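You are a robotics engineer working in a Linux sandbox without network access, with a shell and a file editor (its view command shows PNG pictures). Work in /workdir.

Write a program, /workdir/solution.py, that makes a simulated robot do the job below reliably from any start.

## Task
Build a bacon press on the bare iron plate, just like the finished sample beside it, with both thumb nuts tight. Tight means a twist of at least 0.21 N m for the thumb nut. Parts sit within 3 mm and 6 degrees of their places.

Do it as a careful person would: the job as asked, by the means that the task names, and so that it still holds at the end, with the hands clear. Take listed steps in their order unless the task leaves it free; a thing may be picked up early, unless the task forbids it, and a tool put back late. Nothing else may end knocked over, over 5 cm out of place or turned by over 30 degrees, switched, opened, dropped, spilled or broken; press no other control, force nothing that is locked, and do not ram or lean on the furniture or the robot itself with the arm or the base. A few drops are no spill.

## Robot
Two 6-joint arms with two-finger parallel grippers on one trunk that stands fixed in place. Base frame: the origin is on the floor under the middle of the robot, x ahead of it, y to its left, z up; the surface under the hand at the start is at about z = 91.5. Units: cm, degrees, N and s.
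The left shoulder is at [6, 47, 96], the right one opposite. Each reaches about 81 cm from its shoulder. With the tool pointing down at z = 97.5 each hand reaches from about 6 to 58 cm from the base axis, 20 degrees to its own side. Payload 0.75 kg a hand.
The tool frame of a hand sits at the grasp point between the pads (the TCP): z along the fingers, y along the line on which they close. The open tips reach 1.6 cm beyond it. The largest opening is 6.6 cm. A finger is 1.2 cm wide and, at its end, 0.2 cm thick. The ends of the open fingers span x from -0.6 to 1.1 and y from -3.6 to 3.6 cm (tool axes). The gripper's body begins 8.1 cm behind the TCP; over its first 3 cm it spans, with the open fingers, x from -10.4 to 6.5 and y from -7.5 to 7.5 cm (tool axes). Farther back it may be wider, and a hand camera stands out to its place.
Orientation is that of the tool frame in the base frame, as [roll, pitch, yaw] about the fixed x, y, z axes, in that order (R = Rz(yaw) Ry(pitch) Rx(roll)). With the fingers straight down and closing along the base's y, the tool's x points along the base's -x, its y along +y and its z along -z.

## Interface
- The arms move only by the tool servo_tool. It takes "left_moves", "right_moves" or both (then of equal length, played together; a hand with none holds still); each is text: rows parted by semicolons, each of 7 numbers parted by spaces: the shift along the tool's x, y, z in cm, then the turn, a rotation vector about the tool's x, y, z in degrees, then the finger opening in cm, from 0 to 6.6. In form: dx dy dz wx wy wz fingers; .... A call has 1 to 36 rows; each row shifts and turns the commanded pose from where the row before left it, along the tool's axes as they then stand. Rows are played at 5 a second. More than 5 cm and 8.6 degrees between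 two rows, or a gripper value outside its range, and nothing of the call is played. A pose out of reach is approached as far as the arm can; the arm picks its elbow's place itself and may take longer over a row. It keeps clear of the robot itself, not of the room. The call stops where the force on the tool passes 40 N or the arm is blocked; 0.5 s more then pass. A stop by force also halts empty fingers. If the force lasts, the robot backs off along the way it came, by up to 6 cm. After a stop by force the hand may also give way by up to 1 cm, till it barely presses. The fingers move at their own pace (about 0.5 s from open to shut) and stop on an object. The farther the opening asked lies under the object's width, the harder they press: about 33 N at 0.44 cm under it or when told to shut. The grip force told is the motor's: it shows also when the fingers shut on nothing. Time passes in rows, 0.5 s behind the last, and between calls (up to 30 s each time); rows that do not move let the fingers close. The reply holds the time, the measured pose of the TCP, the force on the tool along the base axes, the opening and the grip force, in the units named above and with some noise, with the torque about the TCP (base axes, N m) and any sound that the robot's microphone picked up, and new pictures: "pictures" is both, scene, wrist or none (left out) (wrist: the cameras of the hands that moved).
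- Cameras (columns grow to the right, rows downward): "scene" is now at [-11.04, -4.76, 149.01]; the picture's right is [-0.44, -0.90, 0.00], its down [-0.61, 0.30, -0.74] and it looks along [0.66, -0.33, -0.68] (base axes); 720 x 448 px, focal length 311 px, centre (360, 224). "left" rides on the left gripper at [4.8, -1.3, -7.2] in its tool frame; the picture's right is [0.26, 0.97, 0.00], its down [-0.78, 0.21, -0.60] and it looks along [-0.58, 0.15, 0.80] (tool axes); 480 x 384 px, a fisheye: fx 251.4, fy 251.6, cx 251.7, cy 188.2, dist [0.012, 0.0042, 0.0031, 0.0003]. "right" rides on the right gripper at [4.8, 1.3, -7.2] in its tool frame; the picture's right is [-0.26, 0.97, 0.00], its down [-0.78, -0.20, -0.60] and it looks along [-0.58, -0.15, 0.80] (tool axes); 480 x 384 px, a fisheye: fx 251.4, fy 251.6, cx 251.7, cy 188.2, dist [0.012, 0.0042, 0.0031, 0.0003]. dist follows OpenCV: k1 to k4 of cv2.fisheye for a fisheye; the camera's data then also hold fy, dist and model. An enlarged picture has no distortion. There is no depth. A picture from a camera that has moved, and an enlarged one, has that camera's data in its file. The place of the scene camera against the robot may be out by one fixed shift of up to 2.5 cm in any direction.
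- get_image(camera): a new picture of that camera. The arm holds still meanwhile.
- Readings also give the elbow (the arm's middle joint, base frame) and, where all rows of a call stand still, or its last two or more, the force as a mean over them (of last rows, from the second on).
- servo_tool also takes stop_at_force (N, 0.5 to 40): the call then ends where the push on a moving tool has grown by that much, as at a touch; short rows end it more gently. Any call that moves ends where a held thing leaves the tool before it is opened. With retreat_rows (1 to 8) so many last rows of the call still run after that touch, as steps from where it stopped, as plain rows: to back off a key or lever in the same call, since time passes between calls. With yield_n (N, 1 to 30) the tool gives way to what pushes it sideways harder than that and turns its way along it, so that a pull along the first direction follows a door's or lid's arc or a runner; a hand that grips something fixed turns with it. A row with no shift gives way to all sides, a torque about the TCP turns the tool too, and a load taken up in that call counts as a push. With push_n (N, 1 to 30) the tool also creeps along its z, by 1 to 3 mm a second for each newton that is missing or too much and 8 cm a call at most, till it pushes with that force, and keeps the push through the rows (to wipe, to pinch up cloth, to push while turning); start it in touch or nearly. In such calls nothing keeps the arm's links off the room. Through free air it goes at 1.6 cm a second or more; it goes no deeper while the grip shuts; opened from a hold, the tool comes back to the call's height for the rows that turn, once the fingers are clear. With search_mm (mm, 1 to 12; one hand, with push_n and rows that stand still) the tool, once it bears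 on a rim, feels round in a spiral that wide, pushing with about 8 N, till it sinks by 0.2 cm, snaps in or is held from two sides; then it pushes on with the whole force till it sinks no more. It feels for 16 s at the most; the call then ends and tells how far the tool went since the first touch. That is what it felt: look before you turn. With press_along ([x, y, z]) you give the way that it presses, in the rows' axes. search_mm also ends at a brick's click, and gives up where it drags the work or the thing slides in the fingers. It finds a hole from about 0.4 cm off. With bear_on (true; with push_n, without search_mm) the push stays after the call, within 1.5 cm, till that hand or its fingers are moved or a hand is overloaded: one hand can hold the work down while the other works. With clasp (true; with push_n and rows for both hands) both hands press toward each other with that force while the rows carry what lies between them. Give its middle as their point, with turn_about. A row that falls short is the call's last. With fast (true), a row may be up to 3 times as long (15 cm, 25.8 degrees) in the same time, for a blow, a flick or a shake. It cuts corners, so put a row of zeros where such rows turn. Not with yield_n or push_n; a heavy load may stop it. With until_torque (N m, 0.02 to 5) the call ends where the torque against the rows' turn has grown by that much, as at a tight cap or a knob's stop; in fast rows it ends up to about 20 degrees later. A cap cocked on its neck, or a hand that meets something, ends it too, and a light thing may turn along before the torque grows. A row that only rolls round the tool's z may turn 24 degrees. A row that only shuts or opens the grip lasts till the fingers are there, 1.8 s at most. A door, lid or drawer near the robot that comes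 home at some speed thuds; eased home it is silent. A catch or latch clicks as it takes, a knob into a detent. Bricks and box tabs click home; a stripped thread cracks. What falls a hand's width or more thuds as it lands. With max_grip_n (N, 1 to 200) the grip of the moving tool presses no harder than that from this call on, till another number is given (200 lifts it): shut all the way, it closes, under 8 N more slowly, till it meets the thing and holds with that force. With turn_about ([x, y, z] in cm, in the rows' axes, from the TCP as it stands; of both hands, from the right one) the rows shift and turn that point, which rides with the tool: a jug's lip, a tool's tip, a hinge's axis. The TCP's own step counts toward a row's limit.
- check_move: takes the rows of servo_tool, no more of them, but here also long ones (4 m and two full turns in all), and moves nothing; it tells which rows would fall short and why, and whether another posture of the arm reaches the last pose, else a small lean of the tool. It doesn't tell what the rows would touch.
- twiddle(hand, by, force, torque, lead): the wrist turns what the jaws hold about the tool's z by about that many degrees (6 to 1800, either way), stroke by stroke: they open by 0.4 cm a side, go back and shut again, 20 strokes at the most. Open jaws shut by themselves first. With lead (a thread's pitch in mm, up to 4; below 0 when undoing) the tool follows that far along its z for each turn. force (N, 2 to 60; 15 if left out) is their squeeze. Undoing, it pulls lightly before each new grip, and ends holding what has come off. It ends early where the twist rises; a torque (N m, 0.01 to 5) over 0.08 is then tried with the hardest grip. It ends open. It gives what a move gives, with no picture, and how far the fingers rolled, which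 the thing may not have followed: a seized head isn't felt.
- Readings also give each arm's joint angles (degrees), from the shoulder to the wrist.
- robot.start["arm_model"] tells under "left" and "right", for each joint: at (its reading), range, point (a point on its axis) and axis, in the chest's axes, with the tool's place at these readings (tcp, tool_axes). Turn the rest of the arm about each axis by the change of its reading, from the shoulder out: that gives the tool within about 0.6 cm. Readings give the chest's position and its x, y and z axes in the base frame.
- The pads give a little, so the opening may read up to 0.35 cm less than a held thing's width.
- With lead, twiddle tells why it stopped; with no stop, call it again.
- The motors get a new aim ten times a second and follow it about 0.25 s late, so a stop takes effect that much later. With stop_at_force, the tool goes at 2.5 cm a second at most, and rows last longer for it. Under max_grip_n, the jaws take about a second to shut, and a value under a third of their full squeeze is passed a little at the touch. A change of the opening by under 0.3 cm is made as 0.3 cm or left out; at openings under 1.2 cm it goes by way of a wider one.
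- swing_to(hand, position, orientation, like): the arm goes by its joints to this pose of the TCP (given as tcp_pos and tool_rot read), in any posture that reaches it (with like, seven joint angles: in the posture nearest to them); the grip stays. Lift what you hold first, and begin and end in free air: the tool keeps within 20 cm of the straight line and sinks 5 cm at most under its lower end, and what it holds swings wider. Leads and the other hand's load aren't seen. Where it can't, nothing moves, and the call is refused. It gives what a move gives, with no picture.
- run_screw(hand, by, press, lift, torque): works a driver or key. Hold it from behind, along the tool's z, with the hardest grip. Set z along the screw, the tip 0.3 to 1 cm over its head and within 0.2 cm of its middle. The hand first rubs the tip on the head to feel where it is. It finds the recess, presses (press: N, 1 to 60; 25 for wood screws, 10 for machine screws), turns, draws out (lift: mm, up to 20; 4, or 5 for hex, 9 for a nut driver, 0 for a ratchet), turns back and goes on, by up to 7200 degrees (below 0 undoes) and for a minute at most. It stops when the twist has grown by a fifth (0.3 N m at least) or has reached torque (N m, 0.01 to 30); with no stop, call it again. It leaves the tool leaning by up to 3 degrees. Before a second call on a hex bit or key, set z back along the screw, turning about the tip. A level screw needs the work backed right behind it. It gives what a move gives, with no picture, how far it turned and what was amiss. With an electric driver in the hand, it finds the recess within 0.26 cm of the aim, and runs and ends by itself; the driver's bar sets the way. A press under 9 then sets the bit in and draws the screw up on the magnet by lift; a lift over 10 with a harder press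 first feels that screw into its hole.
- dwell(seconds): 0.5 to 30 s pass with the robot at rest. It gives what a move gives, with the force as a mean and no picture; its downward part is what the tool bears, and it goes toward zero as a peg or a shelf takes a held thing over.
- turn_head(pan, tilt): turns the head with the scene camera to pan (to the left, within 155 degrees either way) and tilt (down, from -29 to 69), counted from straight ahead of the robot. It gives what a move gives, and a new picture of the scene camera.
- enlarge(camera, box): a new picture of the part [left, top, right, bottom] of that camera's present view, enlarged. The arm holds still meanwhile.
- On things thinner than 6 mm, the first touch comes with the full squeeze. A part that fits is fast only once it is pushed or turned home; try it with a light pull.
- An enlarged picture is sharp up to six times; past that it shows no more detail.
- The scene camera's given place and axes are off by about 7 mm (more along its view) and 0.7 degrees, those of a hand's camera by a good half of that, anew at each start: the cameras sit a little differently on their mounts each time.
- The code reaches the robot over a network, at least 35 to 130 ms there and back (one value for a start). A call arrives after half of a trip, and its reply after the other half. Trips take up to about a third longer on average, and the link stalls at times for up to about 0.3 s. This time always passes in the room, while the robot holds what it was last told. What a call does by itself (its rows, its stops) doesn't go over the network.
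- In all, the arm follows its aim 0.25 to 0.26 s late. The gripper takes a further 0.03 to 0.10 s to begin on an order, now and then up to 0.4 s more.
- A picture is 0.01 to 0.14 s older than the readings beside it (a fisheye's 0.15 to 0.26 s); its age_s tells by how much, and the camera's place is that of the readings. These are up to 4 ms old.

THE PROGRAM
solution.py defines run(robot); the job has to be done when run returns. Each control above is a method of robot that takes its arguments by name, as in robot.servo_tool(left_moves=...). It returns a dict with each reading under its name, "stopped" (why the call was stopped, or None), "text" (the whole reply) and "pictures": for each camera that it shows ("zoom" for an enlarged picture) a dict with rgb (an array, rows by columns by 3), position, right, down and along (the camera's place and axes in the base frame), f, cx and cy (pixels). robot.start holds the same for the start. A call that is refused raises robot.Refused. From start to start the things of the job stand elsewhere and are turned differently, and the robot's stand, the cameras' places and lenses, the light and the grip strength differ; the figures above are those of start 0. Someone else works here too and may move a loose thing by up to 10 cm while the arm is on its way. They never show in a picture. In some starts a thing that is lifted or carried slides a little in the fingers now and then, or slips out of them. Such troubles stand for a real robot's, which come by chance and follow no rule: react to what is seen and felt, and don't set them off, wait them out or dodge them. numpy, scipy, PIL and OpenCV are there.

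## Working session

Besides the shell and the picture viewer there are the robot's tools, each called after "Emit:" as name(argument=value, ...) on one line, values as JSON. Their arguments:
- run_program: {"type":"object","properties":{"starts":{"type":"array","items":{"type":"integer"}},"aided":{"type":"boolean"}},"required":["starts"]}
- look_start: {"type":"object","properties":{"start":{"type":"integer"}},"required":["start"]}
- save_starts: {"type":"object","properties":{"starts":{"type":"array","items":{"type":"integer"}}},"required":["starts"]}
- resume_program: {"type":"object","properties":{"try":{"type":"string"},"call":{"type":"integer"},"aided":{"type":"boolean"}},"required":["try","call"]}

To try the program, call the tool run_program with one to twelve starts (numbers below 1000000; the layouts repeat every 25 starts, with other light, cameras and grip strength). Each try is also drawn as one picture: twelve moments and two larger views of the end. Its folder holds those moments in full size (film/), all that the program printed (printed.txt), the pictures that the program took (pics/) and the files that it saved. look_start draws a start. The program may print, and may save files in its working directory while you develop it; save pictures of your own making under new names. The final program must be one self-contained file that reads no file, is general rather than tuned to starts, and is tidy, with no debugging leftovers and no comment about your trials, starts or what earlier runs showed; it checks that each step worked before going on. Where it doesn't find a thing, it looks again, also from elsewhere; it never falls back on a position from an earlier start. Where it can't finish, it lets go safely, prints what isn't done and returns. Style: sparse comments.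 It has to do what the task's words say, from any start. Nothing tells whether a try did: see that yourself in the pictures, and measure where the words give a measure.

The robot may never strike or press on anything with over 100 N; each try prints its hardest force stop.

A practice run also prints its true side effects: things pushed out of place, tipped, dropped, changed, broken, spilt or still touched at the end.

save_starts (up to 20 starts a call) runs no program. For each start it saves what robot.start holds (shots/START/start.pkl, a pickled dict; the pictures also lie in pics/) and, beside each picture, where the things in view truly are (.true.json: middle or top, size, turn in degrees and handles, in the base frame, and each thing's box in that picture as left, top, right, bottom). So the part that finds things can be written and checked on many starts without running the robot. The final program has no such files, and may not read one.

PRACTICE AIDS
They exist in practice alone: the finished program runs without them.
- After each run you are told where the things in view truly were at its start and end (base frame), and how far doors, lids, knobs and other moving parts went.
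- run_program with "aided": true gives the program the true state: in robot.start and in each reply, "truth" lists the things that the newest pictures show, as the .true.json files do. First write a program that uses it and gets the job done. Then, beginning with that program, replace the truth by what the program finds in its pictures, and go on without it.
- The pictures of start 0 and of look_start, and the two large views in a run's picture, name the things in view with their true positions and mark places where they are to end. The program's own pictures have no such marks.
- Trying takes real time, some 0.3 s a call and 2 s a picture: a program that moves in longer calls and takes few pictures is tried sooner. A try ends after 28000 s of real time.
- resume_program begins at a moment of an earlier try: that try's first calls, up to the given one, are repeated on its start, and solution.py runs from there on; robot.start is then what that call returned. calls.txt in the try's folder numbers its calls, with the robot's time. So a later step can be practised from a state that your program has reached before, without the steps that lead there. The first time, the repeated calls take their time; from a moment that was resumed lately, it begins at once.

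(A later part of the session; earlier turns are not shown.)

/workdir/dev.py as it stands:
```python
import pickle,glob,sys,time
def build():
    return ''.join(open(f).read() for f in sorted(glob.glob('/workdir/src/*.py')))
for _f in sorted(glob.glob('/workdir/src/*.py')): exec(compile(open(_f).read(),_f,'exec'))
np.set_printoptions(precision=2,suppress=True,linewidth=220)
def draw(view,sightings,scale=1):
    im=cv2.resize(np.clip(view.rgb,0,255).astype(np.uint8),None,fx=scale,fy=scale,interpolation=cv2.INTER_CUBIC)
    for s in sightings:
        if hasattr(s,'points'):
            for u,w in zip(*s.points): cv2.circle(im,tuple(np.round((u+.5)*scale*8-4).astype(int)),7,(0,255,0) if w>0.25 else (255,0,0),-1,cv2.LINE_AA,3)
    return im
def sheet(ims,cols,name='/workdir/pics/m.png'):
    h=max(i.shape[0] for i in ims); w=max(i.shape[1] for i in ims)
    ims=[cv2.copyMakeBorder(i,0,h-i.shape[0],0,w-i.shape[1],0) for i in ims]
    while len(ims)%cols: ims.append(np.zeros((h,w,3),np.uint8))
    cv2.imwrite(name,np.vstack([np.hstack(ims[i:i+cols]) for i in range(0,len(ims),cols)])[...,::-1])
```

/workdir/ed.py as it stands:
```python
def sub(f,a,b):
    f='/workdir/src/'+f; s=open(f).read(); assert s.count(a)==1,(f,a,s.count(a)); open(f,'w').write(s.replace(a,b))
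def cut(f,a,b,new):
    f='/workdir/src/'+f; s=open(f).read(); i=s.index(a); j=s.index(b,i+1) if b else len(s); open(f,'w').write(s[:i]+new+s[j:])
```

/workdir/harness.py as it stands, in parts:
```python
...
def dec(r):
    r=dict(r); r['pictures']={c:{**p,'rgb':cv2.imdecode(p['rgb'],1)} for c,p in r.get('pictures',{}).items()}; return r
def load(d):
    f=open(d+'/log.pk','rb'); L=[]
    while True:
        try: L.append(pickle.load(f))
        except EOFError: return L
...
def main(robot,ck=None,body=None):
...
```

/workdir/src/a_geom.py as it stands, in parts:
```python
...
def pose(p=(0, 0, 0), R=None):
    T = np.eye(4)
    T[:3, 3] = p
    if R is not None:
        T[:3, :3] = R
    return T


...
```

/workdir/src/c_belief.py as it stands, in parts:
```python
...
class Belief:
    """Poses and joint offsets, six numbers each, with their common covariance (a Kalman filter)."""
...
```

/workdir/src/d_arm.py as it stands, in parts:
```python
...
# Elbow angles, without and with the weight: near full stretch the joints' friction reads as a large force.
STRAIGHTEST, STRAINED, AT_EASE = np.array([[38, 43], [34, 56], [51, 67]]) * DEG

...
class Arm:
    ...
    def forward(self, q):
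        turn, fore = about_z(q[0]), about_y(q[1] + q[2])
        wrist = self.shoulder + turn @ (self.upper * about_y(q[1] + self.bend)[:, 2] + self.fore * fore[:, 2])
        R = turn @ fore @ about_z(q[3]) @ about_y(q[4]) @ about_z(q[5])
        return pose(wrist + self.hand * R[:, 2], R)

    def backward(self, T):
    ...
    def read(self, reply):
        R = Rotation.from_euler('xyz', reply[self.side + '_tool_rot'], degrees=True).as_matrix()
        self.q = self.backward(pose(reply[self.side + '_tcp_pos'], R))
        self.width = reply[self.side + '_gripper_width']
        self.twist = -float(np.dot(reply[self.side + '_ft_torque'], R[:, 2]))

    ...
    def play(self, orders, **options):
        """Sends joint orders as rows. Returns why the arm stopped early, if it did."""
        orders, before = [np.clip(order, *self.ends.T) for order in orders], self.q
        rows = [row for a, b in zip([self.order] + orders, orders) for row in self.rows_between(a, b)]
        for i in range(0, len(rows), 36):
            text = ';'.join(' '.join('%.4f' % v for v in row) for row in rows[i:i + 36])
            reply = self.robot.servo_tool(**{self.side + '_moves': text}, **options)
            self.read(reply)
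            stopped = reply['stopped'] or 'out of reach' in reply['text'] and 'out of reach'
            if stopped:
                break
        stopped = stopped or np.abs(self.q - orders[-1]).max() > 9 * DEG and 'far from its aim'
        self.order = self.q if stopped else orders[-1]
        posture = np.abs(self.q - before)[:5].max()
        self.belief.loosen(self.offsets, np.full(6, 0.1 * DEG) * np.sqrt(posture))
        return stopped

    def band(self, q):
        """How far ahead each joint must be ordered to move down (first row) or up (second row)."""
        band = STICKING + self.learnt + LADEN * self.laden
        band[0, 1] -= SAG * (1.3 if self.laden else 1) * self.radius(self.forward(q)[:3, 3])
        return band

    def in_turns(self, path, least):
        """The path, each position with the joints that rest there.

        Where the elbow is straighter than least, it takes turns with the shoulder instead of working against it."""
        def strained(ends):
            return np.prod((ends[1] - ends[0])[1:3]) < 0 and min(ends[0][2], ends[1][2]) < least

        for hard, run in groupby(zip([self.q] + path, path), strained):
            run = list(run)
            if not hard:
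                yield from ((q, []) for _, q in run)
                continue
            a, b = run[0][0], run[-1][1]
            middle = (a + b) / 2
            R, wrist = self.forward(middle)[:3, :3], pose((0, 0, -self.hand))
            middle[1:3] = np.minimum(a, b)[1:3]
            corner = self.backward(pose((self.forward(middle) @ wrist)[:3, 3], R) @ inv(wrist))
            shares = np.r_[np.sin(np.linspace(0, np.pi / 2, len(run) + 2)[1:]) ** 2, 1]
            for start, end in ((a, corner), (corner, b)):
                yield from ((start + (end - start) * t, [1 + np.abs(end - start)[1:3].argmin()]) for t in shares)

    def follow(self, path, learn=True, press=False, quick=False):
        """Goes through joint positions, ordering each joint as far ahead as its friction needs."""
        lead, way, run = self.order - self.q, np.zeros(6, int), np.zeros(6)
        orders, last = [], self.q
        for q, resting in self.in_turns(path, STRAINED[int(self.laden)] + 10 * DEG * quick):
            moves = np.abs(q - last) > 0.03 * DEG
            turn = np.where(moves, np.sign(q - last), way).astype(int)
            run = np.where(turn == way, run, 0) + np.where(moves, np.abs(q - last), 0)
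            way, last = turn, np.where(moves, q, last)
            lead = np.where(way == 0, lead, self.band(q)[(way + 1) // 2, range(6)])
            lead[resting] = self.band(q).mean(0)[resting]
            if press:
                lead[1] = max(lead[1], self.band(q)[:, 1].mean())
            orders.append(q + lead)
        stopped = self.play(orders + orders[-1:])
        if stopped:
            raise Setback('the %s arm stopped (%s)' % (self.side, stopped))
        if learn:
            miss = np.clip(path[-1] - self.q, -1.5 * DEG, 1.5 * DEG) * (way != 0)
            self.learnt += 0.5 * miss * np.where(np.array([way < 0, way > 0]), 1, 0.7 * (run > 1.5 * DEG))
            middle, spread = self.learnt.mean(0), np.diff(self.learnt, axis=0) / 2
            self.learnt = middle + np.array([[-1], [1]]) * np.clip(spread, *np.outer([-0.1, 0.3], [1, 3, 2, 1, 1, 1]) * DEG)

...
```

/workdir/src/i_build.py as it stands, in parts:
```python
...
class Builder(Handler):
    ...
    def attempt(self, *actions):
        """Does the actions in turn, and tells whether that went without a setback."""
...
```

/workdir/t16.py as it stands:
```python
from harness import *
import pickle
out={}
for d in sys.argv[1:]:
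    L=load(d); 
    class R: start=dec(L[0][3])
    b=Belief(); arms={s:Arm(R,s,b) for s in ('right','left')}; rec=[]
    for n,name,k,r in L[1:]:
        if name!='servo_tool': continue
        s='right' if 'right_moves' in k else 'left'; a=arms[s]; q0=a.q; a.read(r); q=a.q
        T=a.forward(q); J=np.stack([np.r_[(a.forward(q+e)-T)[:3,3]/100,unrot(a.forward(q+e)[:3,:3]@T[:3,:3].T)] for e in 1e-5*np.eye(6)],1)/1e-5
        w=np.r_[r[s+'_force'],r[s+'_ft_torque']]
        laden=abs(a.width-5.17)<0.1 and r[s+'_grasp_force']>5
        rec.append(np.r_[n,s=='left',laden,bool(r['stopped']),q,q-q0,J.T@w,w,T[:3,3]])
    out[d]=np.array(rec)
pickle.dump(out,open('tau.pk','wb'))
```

```bash
cd /workdir && cat > t19.py <<'EOF'
# details of force stops: commanded joint path and where it stopped
from harness import *
import re
d=sys.argv[1]; lim=int(sys.argv[2]) if len(sys.argv)>2 else 99
L=load(d)
class R: start=dec(L[0][3])
b=Belief(); arms={s:Arm(R,s,b) for s in ('right','left')}
c=0
for n,name,k,r in L[1:]:
    if name!='servo_tool': continue
    s='right' if 'right_moves' in k else 'left'; a=arms[s]; q0=a.q.copy(); a.read(r)
    if r['stopped'] and 'force' in r['stopped']:
        rows=np.array([[float(v) for v in x.split()] for x in k[s+'_moves'].split(';')])
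        T=a.forward(q0); Q=[]
        for x in rows:
            T=T@pose(x[:3],rot(x[3:6]*DEG)); Q.append(a.backward(T))
        Q=np.array(Q)
        print(n,s[0],r['stopped'][:70].replace('the force on the tool','F'),'|',re.findall(r'row \d+ of \d+|after \d+ of \d+ rows',r['text'])[:1],'q0',(q0[:5]/DEG).round(1),'->',(a.q[:5]/DEG).round(1),'z %.1f'%(a.forward(a.q)[2,3]-TABLE),'F',r[s+'_force'])
        print('     dq1',((Q[:7,1]-q0[1])/DEG).round(1),'dq2',((Q[:7,2]-q0[2])/DEG).round(1),'dq0',((Q[:7,0]-q0[0])/DEG).round(1))
        c+=1
        if c>=lim: break
EOF
python3 t19.py runs/021_start38 12; python3 t19.py runs/021_start43; python3 t19.py runs/021_start45 11
```

```text
144 r stopped in row 5 (right hand): F passed its limit  | [] q0 [45.4 41.  59.5 32.6 46.6] -> [45.4 40.9 59.6 30.4 50.4] z 2.5 F [-5.5, -4.7, -3.5]
     dq1 [  0.1  -1.3  -3.6  -6.3  -9.2 -11.9 -14.1] dq2 [ 0.5  0.5  0.4  0.2  0.1 -0.  -0.1] dq0 [-0.   0.   0.   0.   0.   0.1  0.1]
145 r stopped in row 4 (right hand): F passed its limit  | [] q0 [45.4 40.9 59.6 30.4 50.4] -> [45.4 40.8 60.4 30.8 49.7] z 2.1 F [1.4, -0.2, 1.3]
     dq1 [ -2.5  -5.   -6.4  -8.4 -10.8 -13.4 -15.9] dq2 [-0. -0. -0. -0. -0. -0. -0.] dq0 [0. 0. 0. 0. 0. 0. 0.]
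146 r stopped in row 4 (right hand): F passed its limit  | [] q0 [45.4 40.8 60.4 30.8 49.7] -> [45.4 40.6 60.7 30.4 50. ] z 2.1 F [3.1, 3.1, 0.0]
     dq1 [ -2.5  -5.   -6.2  -8.  -10.3 -12.9 -15.4] dq2 [-0. -0. -0. -0. -0. -0. -0.] dq0 [0. 0. 0. 0. 0. 0. 0.]
147 r stopped in row 4 (right hand): F passed its limit  | [] q0 [45.4 40.6 60.7 30.4 50. ] -> [45.4 40.4 61.1 30.3 49.8] z 2.1 F [3.8, 2.1, 2.3]
     dq1 [ -2.5  -5.   -6.3  -8.3 -10.6 -13.2 -15.6] dq2 [-0. -0. -0. -0. -0. -0. -0.] dq0 [0. 0. 0. 0. 0. 0. 0.]
148 r stopped in row 5 (right hand): F passed its limit  | [] q0 [45.4 40.4 61.1 30.3 49.8] -> [45.4 40.1 61.  29.7 50.7] z 2.2 F [3.8, 2.5, -0.9]
     dq1 [ -2.5  -5.   -6.3  -8.2 -10.6 -13.2 -15.6] dq2 [-0. -0. -0. -0. -0. -0. -0.] dq0 [0. 0. 0. 0. 0. 0. 0.]
149 r stopped in row 5 (right hand): F passed its limit  | [] q0 [45.4 40.1 61.  29.7 50.7] -> [45.3 39.8 61.3 29.5 51.7] z 2.2 F [3.8, 3.5, -0.2]
     dq1 [ -2.5  -5.   -6.3  -8.2 -10.6 -13.1 -15.5] dq2 [-0. -0. -0. -0. -0. -0. -0.] dq0 [0. 0. 0. 0. 0. 0. 0.]
150 r stopped in row 5 (right hand): F passed its limit  | [] q0 [45.3 39.8 61.3 29.5 51.7] -> [45.4 39.5 61.5 29.  52. ] z 2.2 F [3.1, 2.5, -0.5]
     dq1 [ -2.5  -5.   -6.2  -8.2 -10.5 -13.  -15.4] dq2 [-0. -0. -0. -0. -0. -0. -0.] dq0 [0. 0. 0. 0. 0. 0. 0.]
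151 r stopped in row 4 (right hand): F passed its limit  | [] q0 [45.4 39.5 61.5 29.  52. ] -> [45.4 39.5 61.6 28.8 52.2] z 2.2 F [0.4, 0.6, 1.4]
     dq1 [ -2.5  -5.   -6.2  -8.1 -10.5 -13.  -15.3] dq2 [-0. -0. -0. -0. -0. -0. -0.] dq0 [0. 0. 0. 0. 0. 0. 0.]
152 r stopped in row 4 (right hand): F passed its limit  | [] q0 [45.4 39.5 61.6 28.8 52.2] -> [45.4 39.3 61.8 28.4 52.4] z 2.2 F [4.1, 3.6, -0.8]
     dq1 [ -2.5  -4.9  -6.2  -8.1 -10.5 -13.  -15.3] dq2 [-0. -0. -0. -0. -0. -0. -0.] dq0 [-0.  0.  0.  0.  0.  0.  0.]
153 r stopped in row 5 (right hand): F passed its limit  | [] q0 [45.4 39.3 61.8 28.4 52.4] -> [45.4 38.7 62.6 28.2 52.9] z 2.2 F [3.1, 3.1, 1.1]
     dq1 [ -2.5  -4.9  -6.2  -8.1 -10.4 -12.9 -15.3] dq2 [-0. -0. -0. -0. -0. -0. -0.] dq0 [0. 0. 0. 0. 0. 0. 0.]
154 r stopped in row 4 (right hand): F passed its limit  | [] q0 [45.4 38.7 62.6 28.2 52.9] -> [45.3 38.4 62.9 28.1 53.2] z 2.2 F [4.9, 4.0, -0.5]
     dq1 [ -2.4  -4.9  -6.1  -7.9 -10.2 -12.6 -14.8] dq2 [-0. -0. -0. -0. -0. -0. -0.] dq0 [0. 0. 0. 0. 0. 0. 0.]
155 r stopped in row 4 (right hand): F passed its limit  | [] q0 [45.3 38.4 62.9 28.1 53.2] -> [45.3 38.  63.6 27.9 53.3] z 2.2 F [3.6, 3.7, -1.0]
     dq1 [ -2.5  -4.9  -6.2  -8.2 -10.5 -12.8 -14.8] dq2 [-0. -0. -0. -0. -0. -0. -0.] dq0 [0. 0. 0. 0. 0. 0. 0.]
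118 r stopped in row 4 (right hand): F passed its limit  | [] q0 [43.  43.8 43.2 10.  83.1] -> [43.  43.6 44.1 10.1 84.1] z 3.8 F [-4.7, -4.5, -4.8]
     dq1 [ -3.4  -4.9  -7.3 -10.3 -13.7 -17.3 -20.7] dq2 [ 0.1  0.  -0.1 -0.2 -0.4 -0.6 -0.8] dq0 [0.  0.  0.1 0.1 0.1 0.1 0.2]
119 r stopped in row 4 (right hand): F passed its limit  | [] q0 [43.  43.6 44.1 10.1 84.1] -> [43.  43.6 44.6 10.2 84.9] z 3.5 F [4.3, 4.9, -0.5]
     dq1 [ -3.8  -5.1  -7.1  -9.8 -12.8 -15.9 -18.8] dq2 [-0.2 -0.2 -0.2 -0.2 -0.2 -0.2 -0.2] dq0 [0. 0. 0. 0. 0. 0. 0.]
120 r stopped in row 5 (right hand): F passed its limit  | [] q0 [43.  43.6 44.6 10.2 84.9] -> [43.1 43.7 44.5 10.  89.2] z 3.3 F [-15.6, -15.0, -10.2]
     dq1 [ -3.7  -4.9  -6.7  -9.1 -11.9 -14.9 -17.8] dq2 [-0.2 -0.2 -0.2 -0.2 -0.2 -0.2 -0.2] dq0 [0. 0. 0. 0. 0. 0. 0.]
121 r stopped in row 4 (right hand): F passed its limit  | [] q0 [43.1 43.7 44.5 10.  89.2] -> [43.  43.9 45.3 10.  88.5] z 2.7 F [4.5, 4.9, -1.5]
     dq1 [ -3.6  -4.8  -6.6  -9.  -11.8 -14.7 -17.7] dq2 [-0.2 -0.2 -0.2 -0.2 -0.2 -0.2 -0.2] dq0 [0. 0. 0. 0. 0. 0. 0.]
122 r stopped in row 5 (right hand): F passed its limit  | [] q0 [43.  43.9 45.3 10.  88.5] -> [43.  43.9 45.3  9.9 91.1] z 2.8 F [-8.8, -7.0, -6.0]
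     dq1 [ -3.6  -4.8  -6.8  -9.3 -12.2 -15.3 -18.4] dq2 [-0.2 -0.2 -0.2 -0.2 -0.2 -0.2 -0.2] dq0 [0. 0. 0. 0. 0. 0. 0.]
123 r stopped in row 4 (right hand): F passed its limit  | [] q0 [43.  43.9 45.3  9.9 91.1] -> [43.  43.7 45.7  9.9 91.2] z 2.7 F [0.3, -0.5, -2.8]
     dq1 [ -3.6  -4.8  -6.7  -9.2 -12.1 -15.3 -18.4] dq2 [-0.2 -0.2 -0.2 -0.2 -0.2 -0.2 -0.2] dq0 [0. 0. 0. 0. 0. 0. 0.]
124 r stopped in row 4 (right hand): F passed its limit  | [] q0 [43.  43.7 45.7  9.9 91.2] -> [43.1 43.6 45.8  9.9 92.4] z 2.7 F [-17.3, -16.6, -8.2]
     dq1 [ -3.6  -4.8  -6.8  -9.3 -12.3 -15.5 -18.7] dq2 [-0.2 -0.2 -0.2 -0.2 -0.2 -0.2 -0.2] dq0 [0. 0. 0. 0. 0. 0. 0.]
125 r stopped in row 4 (right hand): F passed its limit  | [] q0 [43.1 43.6 45.8  9.9 92.4] -> [43.  43.5 46.1  9.8 92.6] z 2.7 F [4.0, 4.6, -1.8]
     dq1 [ -3.5  -4.8  -6.7  -9.3 -12.3 -15.5 -18.7] dq2 [-0.2 -0.2 -0.2 -0.2 -0.2 -0.2 -0.2] dq0 [0. 0. 0. 0. 0. 0. 0.]
126 r stopped in row 5 (right hand): F passed its limit  | [] q0 [43.  43.5 46.1  9.8 92.6] -> [43.  43.2 46.4 10.1 95.5] z 3.0 F [-6.0, -6.5, -5.8]
     dq1 [ -3.5  -4.8  -6.8  -9.3 -12.3 -15.6 -18.8] dq2 [-0.2 -0.2 -0.2 -0.2 -0.2 -0.2 -0.2] dq0 [0. 0. 0. 0. 0. 0. 0.]
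127 r stopped in row 5 (right hand): F passed its limit  | [] q0 [43.  43.2 46.4 10.1 95.5] -> [43.  42.6 46.9 10.  97.1] z 3.3 F [-3.1, -4.0, -5.4]
     dq1 [ -3.4  -4.7  -6.6  -9.1 -12.1 -15.2 -18.3] dq2 [-0.2 -0.2 -0.2 -0.2 -0.2 -0.2 -0.2] dq0 [0. 0. 0. 0. 0. 0. 0.]
128 r stopped in row 5 (right hand): F passed its limit  | [] q0 [43.  42.6 46.9 10.  97.1] -> [ 43.1  41.4  46.8   9.9 101.8] z 4.6 F [-1.8, -1.1, -3.2]
     dq1 [ -3.5  -4.9  -7.1 -10.  -13.2 -16.6 -19.8] dq2 [-0.2 -0.2 -0.2 -0.2 -0.2 -0.2 -0.2] dq0 [0. 0. 0. 0. 0. 0. 0.]
```

```bash
cd /workdir && cat > t20.py <<'EOF'
import pickle,numpy as np,sys
from dev import *
np.set_printoptions(precision=1,suppress=True,linewidth=200)
o=pickle.load(open('tau.pk','rb')); D=np.pi/180
U,Fo,B=.306,.30,11.3*D
for d,A in o.items():
    if not len(A): continue
    A=A[A[:,3]==0]
    q=A[:,4:10]; F=A[:,22:25]; Fr=F[:,0]*np.cos(q[:,0])+F[:,1]*np.sin(q[:,0]); Fz=F[:,2]
    e=np.c_[Fo*np.sin(q[:,1]+q[:,2]),Fo*np.cos(q[:,1]+q[:,2])]; w=e+np.c_[U*np.sin(q[:,1]+B),U*np.cos(q[:,1]+B)]
    ts=w[:,1]*Fr-w[:,0]*Fz; te=e[:,1]*Fr-e[:,0]*Fz
    out=[]
    for laden in (0,1):
      for lo,hi in((.2,.35),(.35,.45),(.45,.6)):
        m=(A[:,2]==laden)&(w[:,0]>lo)&(w[:,0]<hi)
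        out.append('%4.1f..%4.1f/%4.1f..%4.1f'%(*np.percentile(ts[m],[3,97]),*np.percentile(te[m],[3,97])) if m.sum()>2 else ' '*21)
    print(d[5:],' | '.join(out))
EOF
python3 t16.py runs/021_start{38,39,40,43,44,45,46,48} runs/020_start{37,41,42,47} && python3 t20.py; python3 - <<'EOF'
import sys; sys.path.insert(0,'/workdir')
from harness import *
L=load('/workdir/runs/021_start38')
print([x for x in L if x[0]==145][0][3]['text'][:900])
class R: start=dec(L[0][3])
a=Arm(R,'right',Belief()); print(a.upper,a.fore,a.hand,a.bend/DEG,a.ends/DEG)
EOF
```

```text
021_start38 -0.7.. 2.6/-1.7.. 2.4 | -4.7.. 3.7/-4.3.. 2.5 | -3.3.. 3.8/-2.2.. 2.5 |                       |                       |                      
021_start39 -2.0.. 2.7/-1.9.. 2.5 | -7.4.. 3.6/-6.1.. 2.8 | -3.3.. 3.9/-3.0.. 2.5 | -2.4.. 4.1/-1.0.. 3.8 | -6.9.. 6.1/-5.6.. 4.3 | -2.0.. 7.2/-0.6.. 2.9
021_start40 -0.7.. 2.7/-1.7.. 1.9 | -3.1.. 3.4/-3.1.. 2.4 | -2.3..-1.2/-2.2.. 1.6 |                       |                       |                      
021_start43 -2.0.. 2.9/-1.8.. 2.2 | -6.4.. 3.4/-5.8.. 2.7 | -5.9.. 3.7/-5.1.. 2.7 |                       |  1.4.. 5.7/ 0.2.. 4.2 | -3.1.. 7.2/-3.3.. 4.2
021_start44  0.8.. 3.0/-1.4.. 2.1 | -8.6.. 3.6/-6.8.. 2.6 | -4.3.. 4.2/-3.2.. 2.5 |                       | -5.6.. 6.5/-5.4.. 4.2 | -2.6.. 6.1/-1.8.. 4.1
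021_start45 -1.5.. 2.9/-1.7.. 2.1 | -3.5.. 3.2/-3.1.. 2.2 | -4.0.. 3.7/-3.5.. 2.0 |                       | -6.1.. 6.0/-5.1.. 4.1 | -1.8.. 7.5/ 0.1.. 2.6
021_start46 -1.6.. 2.2/-1.6..-0.7 |                       | -4.4.. 3.6/-4.2.. 2.4 |                       |                       |                      
021_start48 -3.1.. 3.0/-2.5.. 2.3 | -6.3.. 3.4/-5.8.. 2.5 | -4.9.. 3.9/-3.7.. 2.3 |                       | -7.0.. 6.2/-5.8.. 4.3 | -3.9.. 6.7/-3.9.. 3.9
020_start37 -2.0.. 2.7/-1.9.. 2.4 | -4.0.. 3.3/-3.9.. 2.5 | -4.4.. 3.8/-4.0.. 2.4 | -5.7.. 3.7/-3.9.. 1.4 | -6.5.. 6.6/-3.4.. 4.2 | -2.3.. 7.7/-0.9.. 4.5
020_start41 -2.5.. 2.8/-2.2.. 2.0 | -5.0.. 3.1/-4.9.. 2.2 | -2.9.. 4.1/-1.9.. 2.2 |                       |                       | -2.5.. 7.4/-1.0.. 3.7
020_start42 -2.5.. 2.8/-2.5.. 2.5 | -5.3.. 3.2/-5.5.. 2.8 | -5.5.. 3.8/-4.9.. 2.6 |                       |                       | -3.6.. 8.0/-2.7.. 3.5
020_start47 -1.9.. 2.5/-2.1.. 2.3 | -5.0.. 3.8/-4.8.. 2.7 | -3.1.. 4.0/-2.3.. 2.7 | -1.8.. 4.6/-1.7.. 0.5 | -5.6.. 6.0/-5.6.. 4.5 | -1.6.. 6.6/ 0.8.. 4.1
clock: 199.3
left_tcp_pos: [30.01, 47.06, 117.04]
left_tool_rot: [179.7, -0.5, 180.0]
left_force: [-0.3, 0.3, 0.1]
left_ft_torque: [0.01, -0.01, 0.01]
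left_gripper_width: 6.59
left_grasp_force: 0.1
left_joint angles: [0.1, -18.4, 0.0, 87.6, -0.3, 111.4, -0.1]
left_elbow: [2.21, 46.99, 126.32]
right_tcp_pos: [45.16, 3.79, 93.6]
right_tool_rot: [173.4, 39.3, -107.3]
right_force: [1.4, -0.2, 1.3]
right_ft_torque: [0.05, 0.11, 0.03]
right_gripper_width: 5.18
right_grasp_force: 19.7
right_joint angles: [45.4, 40.8, 0.0, 60.4, 30.7, 49.8, -43.7]
right_elbow: [22.89, -29.81, 114.78]
right joints allow a turn about the tool's z of: [220.0, -130.0]
chest position: [0.01, -0.02, 96.0]
chest axes: [[1.0, 0.0, 0.0], [0.0, 1.0, 0.0001], [0.0, -0.0001, 1.0]]
head pan, tilt: [-10.0, 45.1]
stops so far: 2, the hardest at 40 N
stopped in row 4 (right hand): the force on the tool passed its limit at 40 N 
30.585215382599483 30.001953269745623 19.97072106860441 11.231148327786103 [[-173.5  173.5]
 [-102.5   68.5]
 [   3.5  176.5]
 [-173.5  173.5]
 [-103.5  124.5]
 [-173.5  173.5]]
```

```bash
cd /workdir && python3 - <<'EOF'
from ed import *
f='src/d_arm.py'
s=open(f).read()
a=s.index('    def in_turns'); b=s.index('        stopped = self.play(orders + orders[-1:])')
new='''    def in_turns(self, path, least):
        """Where the elbow is straighter than least, it takes turns with the shoulder instead of working against it.

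        The joint that waits is first eased the same way as the other, so that their frictions cancel in the reading."""
        def strained(ends):
            return np.prod((ends[1] - ends[0])[1:3]) < 0 and min(ends[0][2], ends[1][2]) < least

        for hard, run in groupby(zip([self.q] + path, path), strained):
            run = list(run)
            if not hard:
                yield from (q for _, q in run)
                continue
            a, b = run[0][0], run[-1][1]
            middle = (a + b) / 2
            R, wrist = self.forward(middle)[:3, :3], pose((0, 0, -self.hand))
            middle[1:3] = np.minimum(a, b)[1:3] - 1.5 * DEG
            corner = self.backward(pose((self.forward(middle) @ wrist)[:3, 3], R) @ inv(wrist))
            for start, end in ((a, corner), (corner, b)):
                start = np.where(np.arange(6) == 1 + np.abs(end - start)[1:3].argmin(), end, start)
                yield from (start + (end - start) * np.sin(t) ** 2 for t in np.linspace(0, np.pi / 2, len(run) + 3)[1:])
                yield end

    def follow(self, path, learn=True, press=False, quick=False):
        """Goes through joint positions, ordering each joint as far ahead as its friction needs."""
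        lead, way, run = self.order - self.q, np.zeros(6, int), np.zeros(6)
        orders, last = [], self.q
        for q in self.in_turns(path, STRAINED[int(self.laden)] + 10 * DEG * quick):
            moves = np.abs(q - last) > 0.03 * DEG
            turn = np.where(moves, np.sign(q - last), way).astype(int)
            run = np.where(turn == way, run, 0) + np.where(moves, np.abs(q - last), 0)
            way, last = turn, np.where(moves, q, last)
            lead = np.where(way == 0, lead, self.band(q)[(way + 1) // 2, range(6)])
            if press:
                lead[1] = max(lead[1], self.band(q)[:, 1].mean())
            orders.append(q + lead)
'''
s=s[:a]+new+s[b:]
s=s.replace('[34, 56], [51, 67]','[34, 66], [51, 67]')
open(f,'w').write(s)
EOF
python3 - <<'EOF'
import pickle,numpy as np
o=pickle.load(open('/workdir/tau.pk','rb')); D=np.pi/180
for d,A in o.items():
    m=(A[:,2]==1)&(A[:,3]==0); print(d,' '.join('%s%d/%d'%('l' if x[1] else '',x[6]/D,x[30]-91.5) for x in A[m]))
EOF
for s in 38 40 45 46; do grep -n "take weight" runs/021_start$s/dev.txt | head -2 | cut -c1-120; ls runs/021_start$s | grep ck | tr '\n' ' '; echo; done; cat stub.py
```

```text
runs/021_start38 62/1 59/3
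runs/021_start39 l102/1 l99/4 l64/3 l59/1 l59/1 47/1 66/15 84/26 128/4 122/1 122/1 107/1 104/4 89/14 49/13 72/13 73/13 74/13 74/13 74/13 74/13 75/12 76/12 73/13 68/14 86/13 72/14 73/13 74/13 74/13 74/13 75/13 75/12 76/12 74/13 75/12 74/12 74/13 74/13 75/12 77/12 78/11 80/10 78/11 79/11 79/11 79/10 79/11 80/10 80/10 79/11 79/11 79/11 79/11 80/10 81/10 81/10 82/11 82/11 83/11 84/10 85/10 83/11 83/11 83/11 83/11 83/10 85/10 86/9 87/8 89/7 91/6 92/4 94/3 95/3
runs/021_start40 50/1 45/4
runs/021_start43 l68/1 l64/4 l68/3 l68/3 l65/2 l65/2 61/1 56/3 60/19 49/16 49/13 79/14 64/14 64/13 65/13 65/13 65/13 65/13 67/12 68/12 67/13 84/14 81/14 64/14 64/14 65/13 65/13 65/13 65/13 67/12 68/12 66/13 66/13 67/12 69/12 65/13 66/13 67/12 68/12 71/10 73/9 75/8 76/7 78/5 80/4 81/3
runs/021_start44 l80/2 l77/4 l48/11 l48/3 l42/2 l42/2 52/1 47/3 64/15 84/26 87/5 91/2 91/1 103/1 99/4 89/14 60/14 71/14 73/13 73/13 74/13 74/13 74/13 75/12 77/11 78/10 79/10 77/11 78/11 79/10 80/10 78/11 78/11 78/10 78/11 77/11 79/10 80/10 82/11 82/11 82/11 84/10 84/9 86/11 87/10 87/10 87/10 88/10 89/9 90/8 91/7 93/5 94/4 96/3 96/2
runs/021_start45 l104/1 l102/4 l63/4 l59/1 l59/1 49/1 43/4 62/15 82/27 89/4 97/2 97/2 105/1 101/4 93/14 72/14 80/14 81/13 82/13 82/12 82/13 82/13 83/12 85/11 86/11 84/12 85/11 85/11 85/11 85/11 86/11 87/11 85/12 86/11 87/11 88/11 86/12 87/11 88/11 88/11 88/11 88/11 90/11 89/12 90/11 89/11 90/11 89/11 90/11 91/11 89/11 90/11 90/11 90/11 90/11 91/11 92/10 94/11 95/11 95/11 95/11 95/11 96/11 97/11 95/11 95/11 96/11 96/11 96/11 97/10 98/10 100/9 101/8 103/7 104/5 106/4 107/3
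runs/021_start46 60/1 58/3
runs/021_start48 l112/2 l109/5 l57/4 l52/2 l53/2 56/1 51/4 68/14 83/26 92/4 96/2 96/1 108/1 104/4 90/14 71/13 78/14 79/13 80/13 80/13 80/12 80/12 81/12 82/11 84/10 86/10 84/11 86/10 86/10 87/10 86/11 86/10 86/10 87/10 87/10 87/10 88/10 92/11 93/11 93/11 94/10 95/10 94/11 94/11 95/11 95/11 95/11 96/10 97/10 89/11 90/11 90/10 91/10 90/11 91/11 91/11 92/10 93/10 92/11 93/11 93/11 94/10 94/10 94/11 95/11 95/10 96/10 96/11 97/11 97/11 97/11 98/10 99/9 100/8 101/7 103/6 104/5 106/4 107/3
runs/020_start37 l88/1 l85/4 l66/4 l60/1 l60/1 54/1 49/4 67/15 86/26 126/3 122/1 122/1 106/1 102/4 58/15 85/14 68/14 69/13 70/12 69/12 69/12 70/12 71/12 73/11 78/10 79/10 77/11 77/11 77/10 77/10 78/10 79/10 80/9 83/8 84/7 86/5 88/4 89/3 90/2 83/4 84/3 84/3 85/3 85/3 83/3 83/3 84/3 84/3 85/2 85/2
runs/020_start41 l118/2 l115/5 l56/4 l51/3 l51/3 67/1 62/4 63/13 54/13 62/13 63/13 64/12 64/13 65/12 66/11 69/10 71/9 73/8 74/7 76/5 78/4 79/3 80/2
runs/020_start42 l99/1 l96/4 l58/4 l52/2 l53/2 59/1 54/3 55/13 62/13 65/13 66/13 67/12 69/12 70/11 72/10 75/9 77/8 78/7 80/5 82/4 83/3 84/3
runs/020_start47 62/1 58/4 36/15 36/15 36/15 36/15 83/26 126/4 127/2 127/2 93/1 90/4 92/14 88/14 76/14 77/13 78/13 78/13 77/13 78/12 79/12 80/12 77/13 93/13 66/13 77/13 78/13 78/13 79/13 80/12 81/12 80/13 80/13 80/13 81/12 80/13 82/12 83/11 85/10 86/10 83/11 84/10 85/10 85/10 84/11 84/11 84/11 84/11 84/11 85/10 86/10 84/11 85/10 86/10 87/10 85/11 86/11 87/10 88/9 88/9 89/7 91/6 93/5 94/4 95/3 96/3
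160: 133 182.1 take weight[46.4  5. ] (4.06,right,1.36,0.79,-0.00)
ck0002.pk ck0016.pk ck0038.pk ck0058.pk ck0080.pk ck0101.pk ck0115.pk ck0129.pk 
90:  71  97.5 take weight[45.5  7.8] (5.90,right,1.54,0.79,-0.00)
ck0002.pk ck0016.pk ck0025.pk ck0033.pk ck0053.pk ck0067.pk 
117:  88 136.3 take weight[44.4  9.8] (4.05,left,-1.19,0.79,0.00)
139: 108 168.2 take weight[46.4 -4.1] (6.33,right,-1.57,-0.26,0.00)
ck0002.pk ck0016.pk ck0036.pk ck0056.pk ck0070.pk ck0084.pk ck0104.pk ck0130.pk ck0142.pk ck0242.pk ck0282.pk ck0322.pk ck0364.pk ck0398.pk ck0432.pk ck0455.pk ck0475.pk ck0487.pk ck0506.pk ck0518.pk ck0538.pk ck0550.pk 
71:  54  77.3 take weight[47.2  5. ] (4.08,right,1.42,0.79,-0.00)
ck0002.pk ck0016.pk ck0036.pk ck0050.pk 
import sys; sys.path.insert(0,'/workdir')
from harness import *
def run(robot): main(robot)
```

```bash
cd /workdir && python3 - <<'EOF'
from ed import *
f='src/d_arm.py'
sub(f,"STRAIGHTEST, STRAINED, AT_EASE = np.array([[38, 43], [34, 66], [51, 67]]) * DEG","STRAIGHTEST, AT_EASE, STRAINED, STRAINED_IN_HASTE = np.array([[38, 43], [51, 67], [34, 56], [44, 78]]) * DEG")
sub(f,"STRAINED[int(self.laden)] + 10 * DEG * quick","(STRAINED_IN_HASTE if quick else STRAINED)[int(self.laden)]")
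EOF
grep -n "STRAINED" src/*.py; cat dev.py | head -30; cat > solution.py <<'EOF'
import sys; sys.path.insert(0,'/workdir')
from harness import *
def body(B):
    for _ in range(5):
        B.attempt(B.go_home,B.survey,B.advance)
        if B.mounted or B.setbacks>3: break
def run(robot): main(robot,ck='/workdir/runs/021_start38/ck0129.pk',body=body)
EOF
```

```text
src/d_arm.py:11:STRAIGHTEST, STRAINED, AT_EASE = np.array([[38, 43], [34, 66], [51, 67]]) * DEG
src/d_arm.py:179:        for q in self.in_turns(path, STRAINED[int(self.laden)] + 10 * DEG * quick):
src/g_plan.py:91:                    cost += 15 * max(0, STRAINED[1] - arm.joints_for(holding('weight', W, *angles))[2])
import pickle,glob,sys,time
def build():
    return ''.join(open(f).read() for f in sorted(glob.glob('/workdir/src/*.py')))
for _f in sorted(glob.glob('/workdir/src/*.py')): exec(compile(open(_f).read(),_f,'exec'))
np.set_printoptions(precision=2,suppress=True,linewidth=220)
def draw(view,sightings,scale=1):
    im=cv2.resize(np.clip(view.rgb,0,255).astype(np.uint8),None,fx=scale,fy=scale,interpolation=cv2.INTER_CUBIC)
    for s in sightings:
        if hasattr(s,'points'):
            for u,w in zip(*s.points): cv2.circle(im,tuple(np.round((u+.5)*scale*8-4).astype(int)),7,(0,255,0) if w>0.25 else (255,0,0),-1,cv2.LINE_AA,3)
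    return im
def sheet(ims,cols,name='/workdir/pics/m.png'):
    h=max(i.shape[0] for i in ims); w=max(i.shape[1] for i in ims)
    ims=[cv2.copyMakeBorder(i,0,h-i.shape[0],0,w-i.shape[1],0) for i in ims]
    while len(ims)%cols: ims.append(np.zeros((h,w,3),np.uint8))
    cv2.imwrite(name,np.vstack([np.hstack(ims[i:i+cols]) for i in range(0,len(ims),cols)])[...,::-1])Traceback (most recent call last):
  File "<stdin>", line 3, in <module>
  File "/workdir/ed.py", line 2, in sub
    f='/workdir/src/'+f; s=open(f).read(); assert s.count(a)==1,(f,a,s.count(a)); open(f,'w').write(s.replace(a,b))
                           ~~~~^^^
FileNotFoundError: [Errno 2] No such file or directory: '/workdir/src/src/d_arm.py'
```

Emit:
resume_program(try="021_start38", call=129, aided=true)

```text
start 38: the program ran to its end; ended at 203 s after 18 calls; force stops 3, the hardest at 40 N; side effects: bp weight is still touched; picture: runs/022_start38/film.png
truly, at the start (base frame, cm): bacon press plate middle [52.2, -14.0, 96.9], turned -2.0 degrees; press weight middle [46.3, 5.0, 92.1], turned -102.0 degrees; copper heat shield middle [35.8, 2.2, 92.0], turned -107.0 degrees; walnut grip middle [47.2, -33.2, 92.5], turned -76.0 degrees; steel spacer middle [33.3, -41.8, 93.2], turned -22.0 degrees; brass ferrule middle [45.4, -22.5, 92.3], turned -130.0 degrees; steel spacer middle [54.3, -27.1, 93.2], turned 156.0 degrees; brass ferrule middle [34.5, -32.0, 92.3], turned -8.0 degrees; thumb nut middle [39.5, -14.3, 92.2], turned -62.0 degrees; thumb nut middle [40.3, -24.3, 92.2], turned 172.0 degrees
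truly, at the end (base frame, cm): bacon press plate middle [45.5, -32.8, 96.9], turned 60.0 degrees; press weight middle [45.4, 2.9, 93.1], turned -101.0 degrees; copper heat shield middle [35.8, 2.2, 92.0], turned -107.0 degrees; walnut grip middle [49.9, -61.6, 92.5], turned -135.0 degrees; steel spacer middle [33.3, -41.8, 93.2], turned -22.0 degrees; brass ferrule middle [31.9, -22.0, 92.3], turned 16.0 degrees; steel spacer middle [38.2, -63.5, 93.2], turned 106.0 degrees; brass ferrule middle [34.5, -32.0, 92.3], turned -8.0 degrees; thumb nut middle [39.5, -14.3, 92.2], turned -62.0 degrees; thumb nut middle [42.0, -57.6, 92.2], turned 150.0 degrees; finished sample press middle [56.5, 2.5, 97.1], turned -90.0 degrees; serving platter middle [78.0, -6.0, 92.9], turned -90.0 degrees
Setback: r (stopped in row 6 : the force on the tool passed its limit at 40 N (the reading
Setback: r (stopped in row 6 : the force on the tool passed its limit at 40 N (the reading
Setback: r (stopped in row 6 : the arm was blocked; the commanded pose is now the measured
Setback: r (stopped in row 5 : the force on the tool passed its limit at 40 N (the reading
```

```bash
cd /workdir && python3 - <<'EOF'
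from ed import *
f='d_arm.py'
sub(f,"STRAIGHTEST, STRAINED, AT_EASE = np.array([[38, 43], [34, 66], [51, 67]]) * DEG","STRAIGHTEST, AT_EASE, STRAINED, STRAINED_IN_HASTE = np.array([[38, 43], [51, 67], [34, 56], [44, 78]]) * DEG")
sub(f,"STRAINED[int(self.laden)] + 10 * DEG * quick","(STRAINED_IN_HASTE if quick else STRAINED)[int(self.laden)]")
EOF
tail -22 runs/022_start38/dev.txt | cut -c1-330; sed -i "s/and 'force' in r\['stopped'\]//" t19.py; python3 t19.py runs/022_start38
```

```text
 139 191.8  see weight OK 0.61 0.89 sd [0.09 0.07 0.08] d [ 0.02 -0.04  0.07] [-0.  -0.1 -0.1] true [46.3  5.  92.1] err [0.27 0.03 0.  ] yaw 0.1 tilt 0/0.0
 140 193.2  go r 2 [46.42  4.56 93.53] miss [-0.04  0.08  0.01] [ 0.1  0.2 -0.5 -0.3  0.4  0.8] F [-14. -16.  -0.] w 6.59
 141 194.6  grip 0.0 w 5.18 20.6 moved [-0.    0.09  0.  ]
 142 196.4  go r 4 [46.1   4.46 94.53] miss [-0.32 -0.19 -2.  ] [ 0.1  1.2  0.7 -0.4  0.3 -0.1] F [  7.   8. -18.] w 5.18
 143 196.4  see weight OK 0.51 0.72 sd [0.17 0.15 0.34] d [ 0.04 -0.03  0.05] [-0.2 -1.1  0.1] true [46.1  4.8 93.1] err [ 0.16 -0.03 -0.01] yaw -0.8 tilt 1/1.1
 143 196.4 put_down T[ 54.  -48.   91.5] (4.05,right,0.39,0.79,-0.00) False
 144 198.3  STOPPED stopped in row 6 (right hand): the force on the tool passed its limit at 40 N (the readings are from after the stop); the commanded pose is now the measured one
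 144 198.3  go r 38 [46.53  3.53 94.9 ] miss [-7.1  51.67 -1.6 ] [ 54.9  34.6 -53.6 -16.3  17.8  20.4] F [ 5.  5. -1.] w 5.18
 144 198.3 PRINT Setback: the right arm stopped (stopped in row 6 (right hand): the force on the tool passed its limit at 40 N (the readings are from after the stop); the commanded pose is now the measured one).
 144 198.3 recover
 145 199.9  STOPPED stopped in row 6 (right hand): the force on the tool passed its limit at 40 N (the readings are from after the stop); the commanded pose is now the measured one
 145 199.9  go r 10 [45.89  3.25 94.7 ] miss [  4.18   4.45 -12.  ] [ 0.2 18.4 -8.8  2.6 -6.3 -4.5] F [ 1.  1. -2.] w 5.18
 145 199.9 PRINT Setback: the right arm stopped (stopped in row 6 (right hand): the force on the tool passed its limit at 40 N (the readings are from after the stop); the commanded pose is now the measured one).
 145 199.9 recover
 146 201.5  STOPPED stopped in row 6 (right hand): the arm was blocked; the commanded pose is now the measured one
 146 201.5  go r 10 [45.78  2.92 94.81] miss [  4.87   4.58 -11.89] [-0.3 18.8 -9.3  3.  -7.2 -5.2] F [ 2.  2. -1.] w 5.18
 146 201.5 PRINT Setback: the right arm stopped (stopped in row 6 (right hand): the arm was blocked; the commanded pose is now the measured one).
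 146 201.5 recover
 147 203.1  STOPPED stopped in row 5 (right hand): the force on the tool passed its limit at 40 N (the readings are from after the stop); the commanded pose is now the measured one
 147 203.1  go r 10 [45.53  2.64 94.61] miss [  4.75   4.62 -12.09] [-0.  18.8 -9.1  2.4 -7.4 -4.5] F [ 3.  3. -1.] w 5.18
 147 203.1 PRINT Setback: the right arm stopped (stopped in row 5 (right hand): the force on the tool passed its limit at 40 N (the readings are from after the stop); the commanded pose is now the measured one).
 147 203.1 end real 267Traceback (most recent call last):
  File "/workdir/t19.py", line 7, in <module>
    b=Belief(); arms={s:Arm(R,s,b) for s in ('right','left')}
                        ~~~^^^^^^^
  File "/workdir/src/d_arm.py", line 42, in __init__
    self.lens = View(start['pictures'][side])
                     ~~~~~~~~~~~~~~~~~^^^^^^
KeyError: 'right'
```

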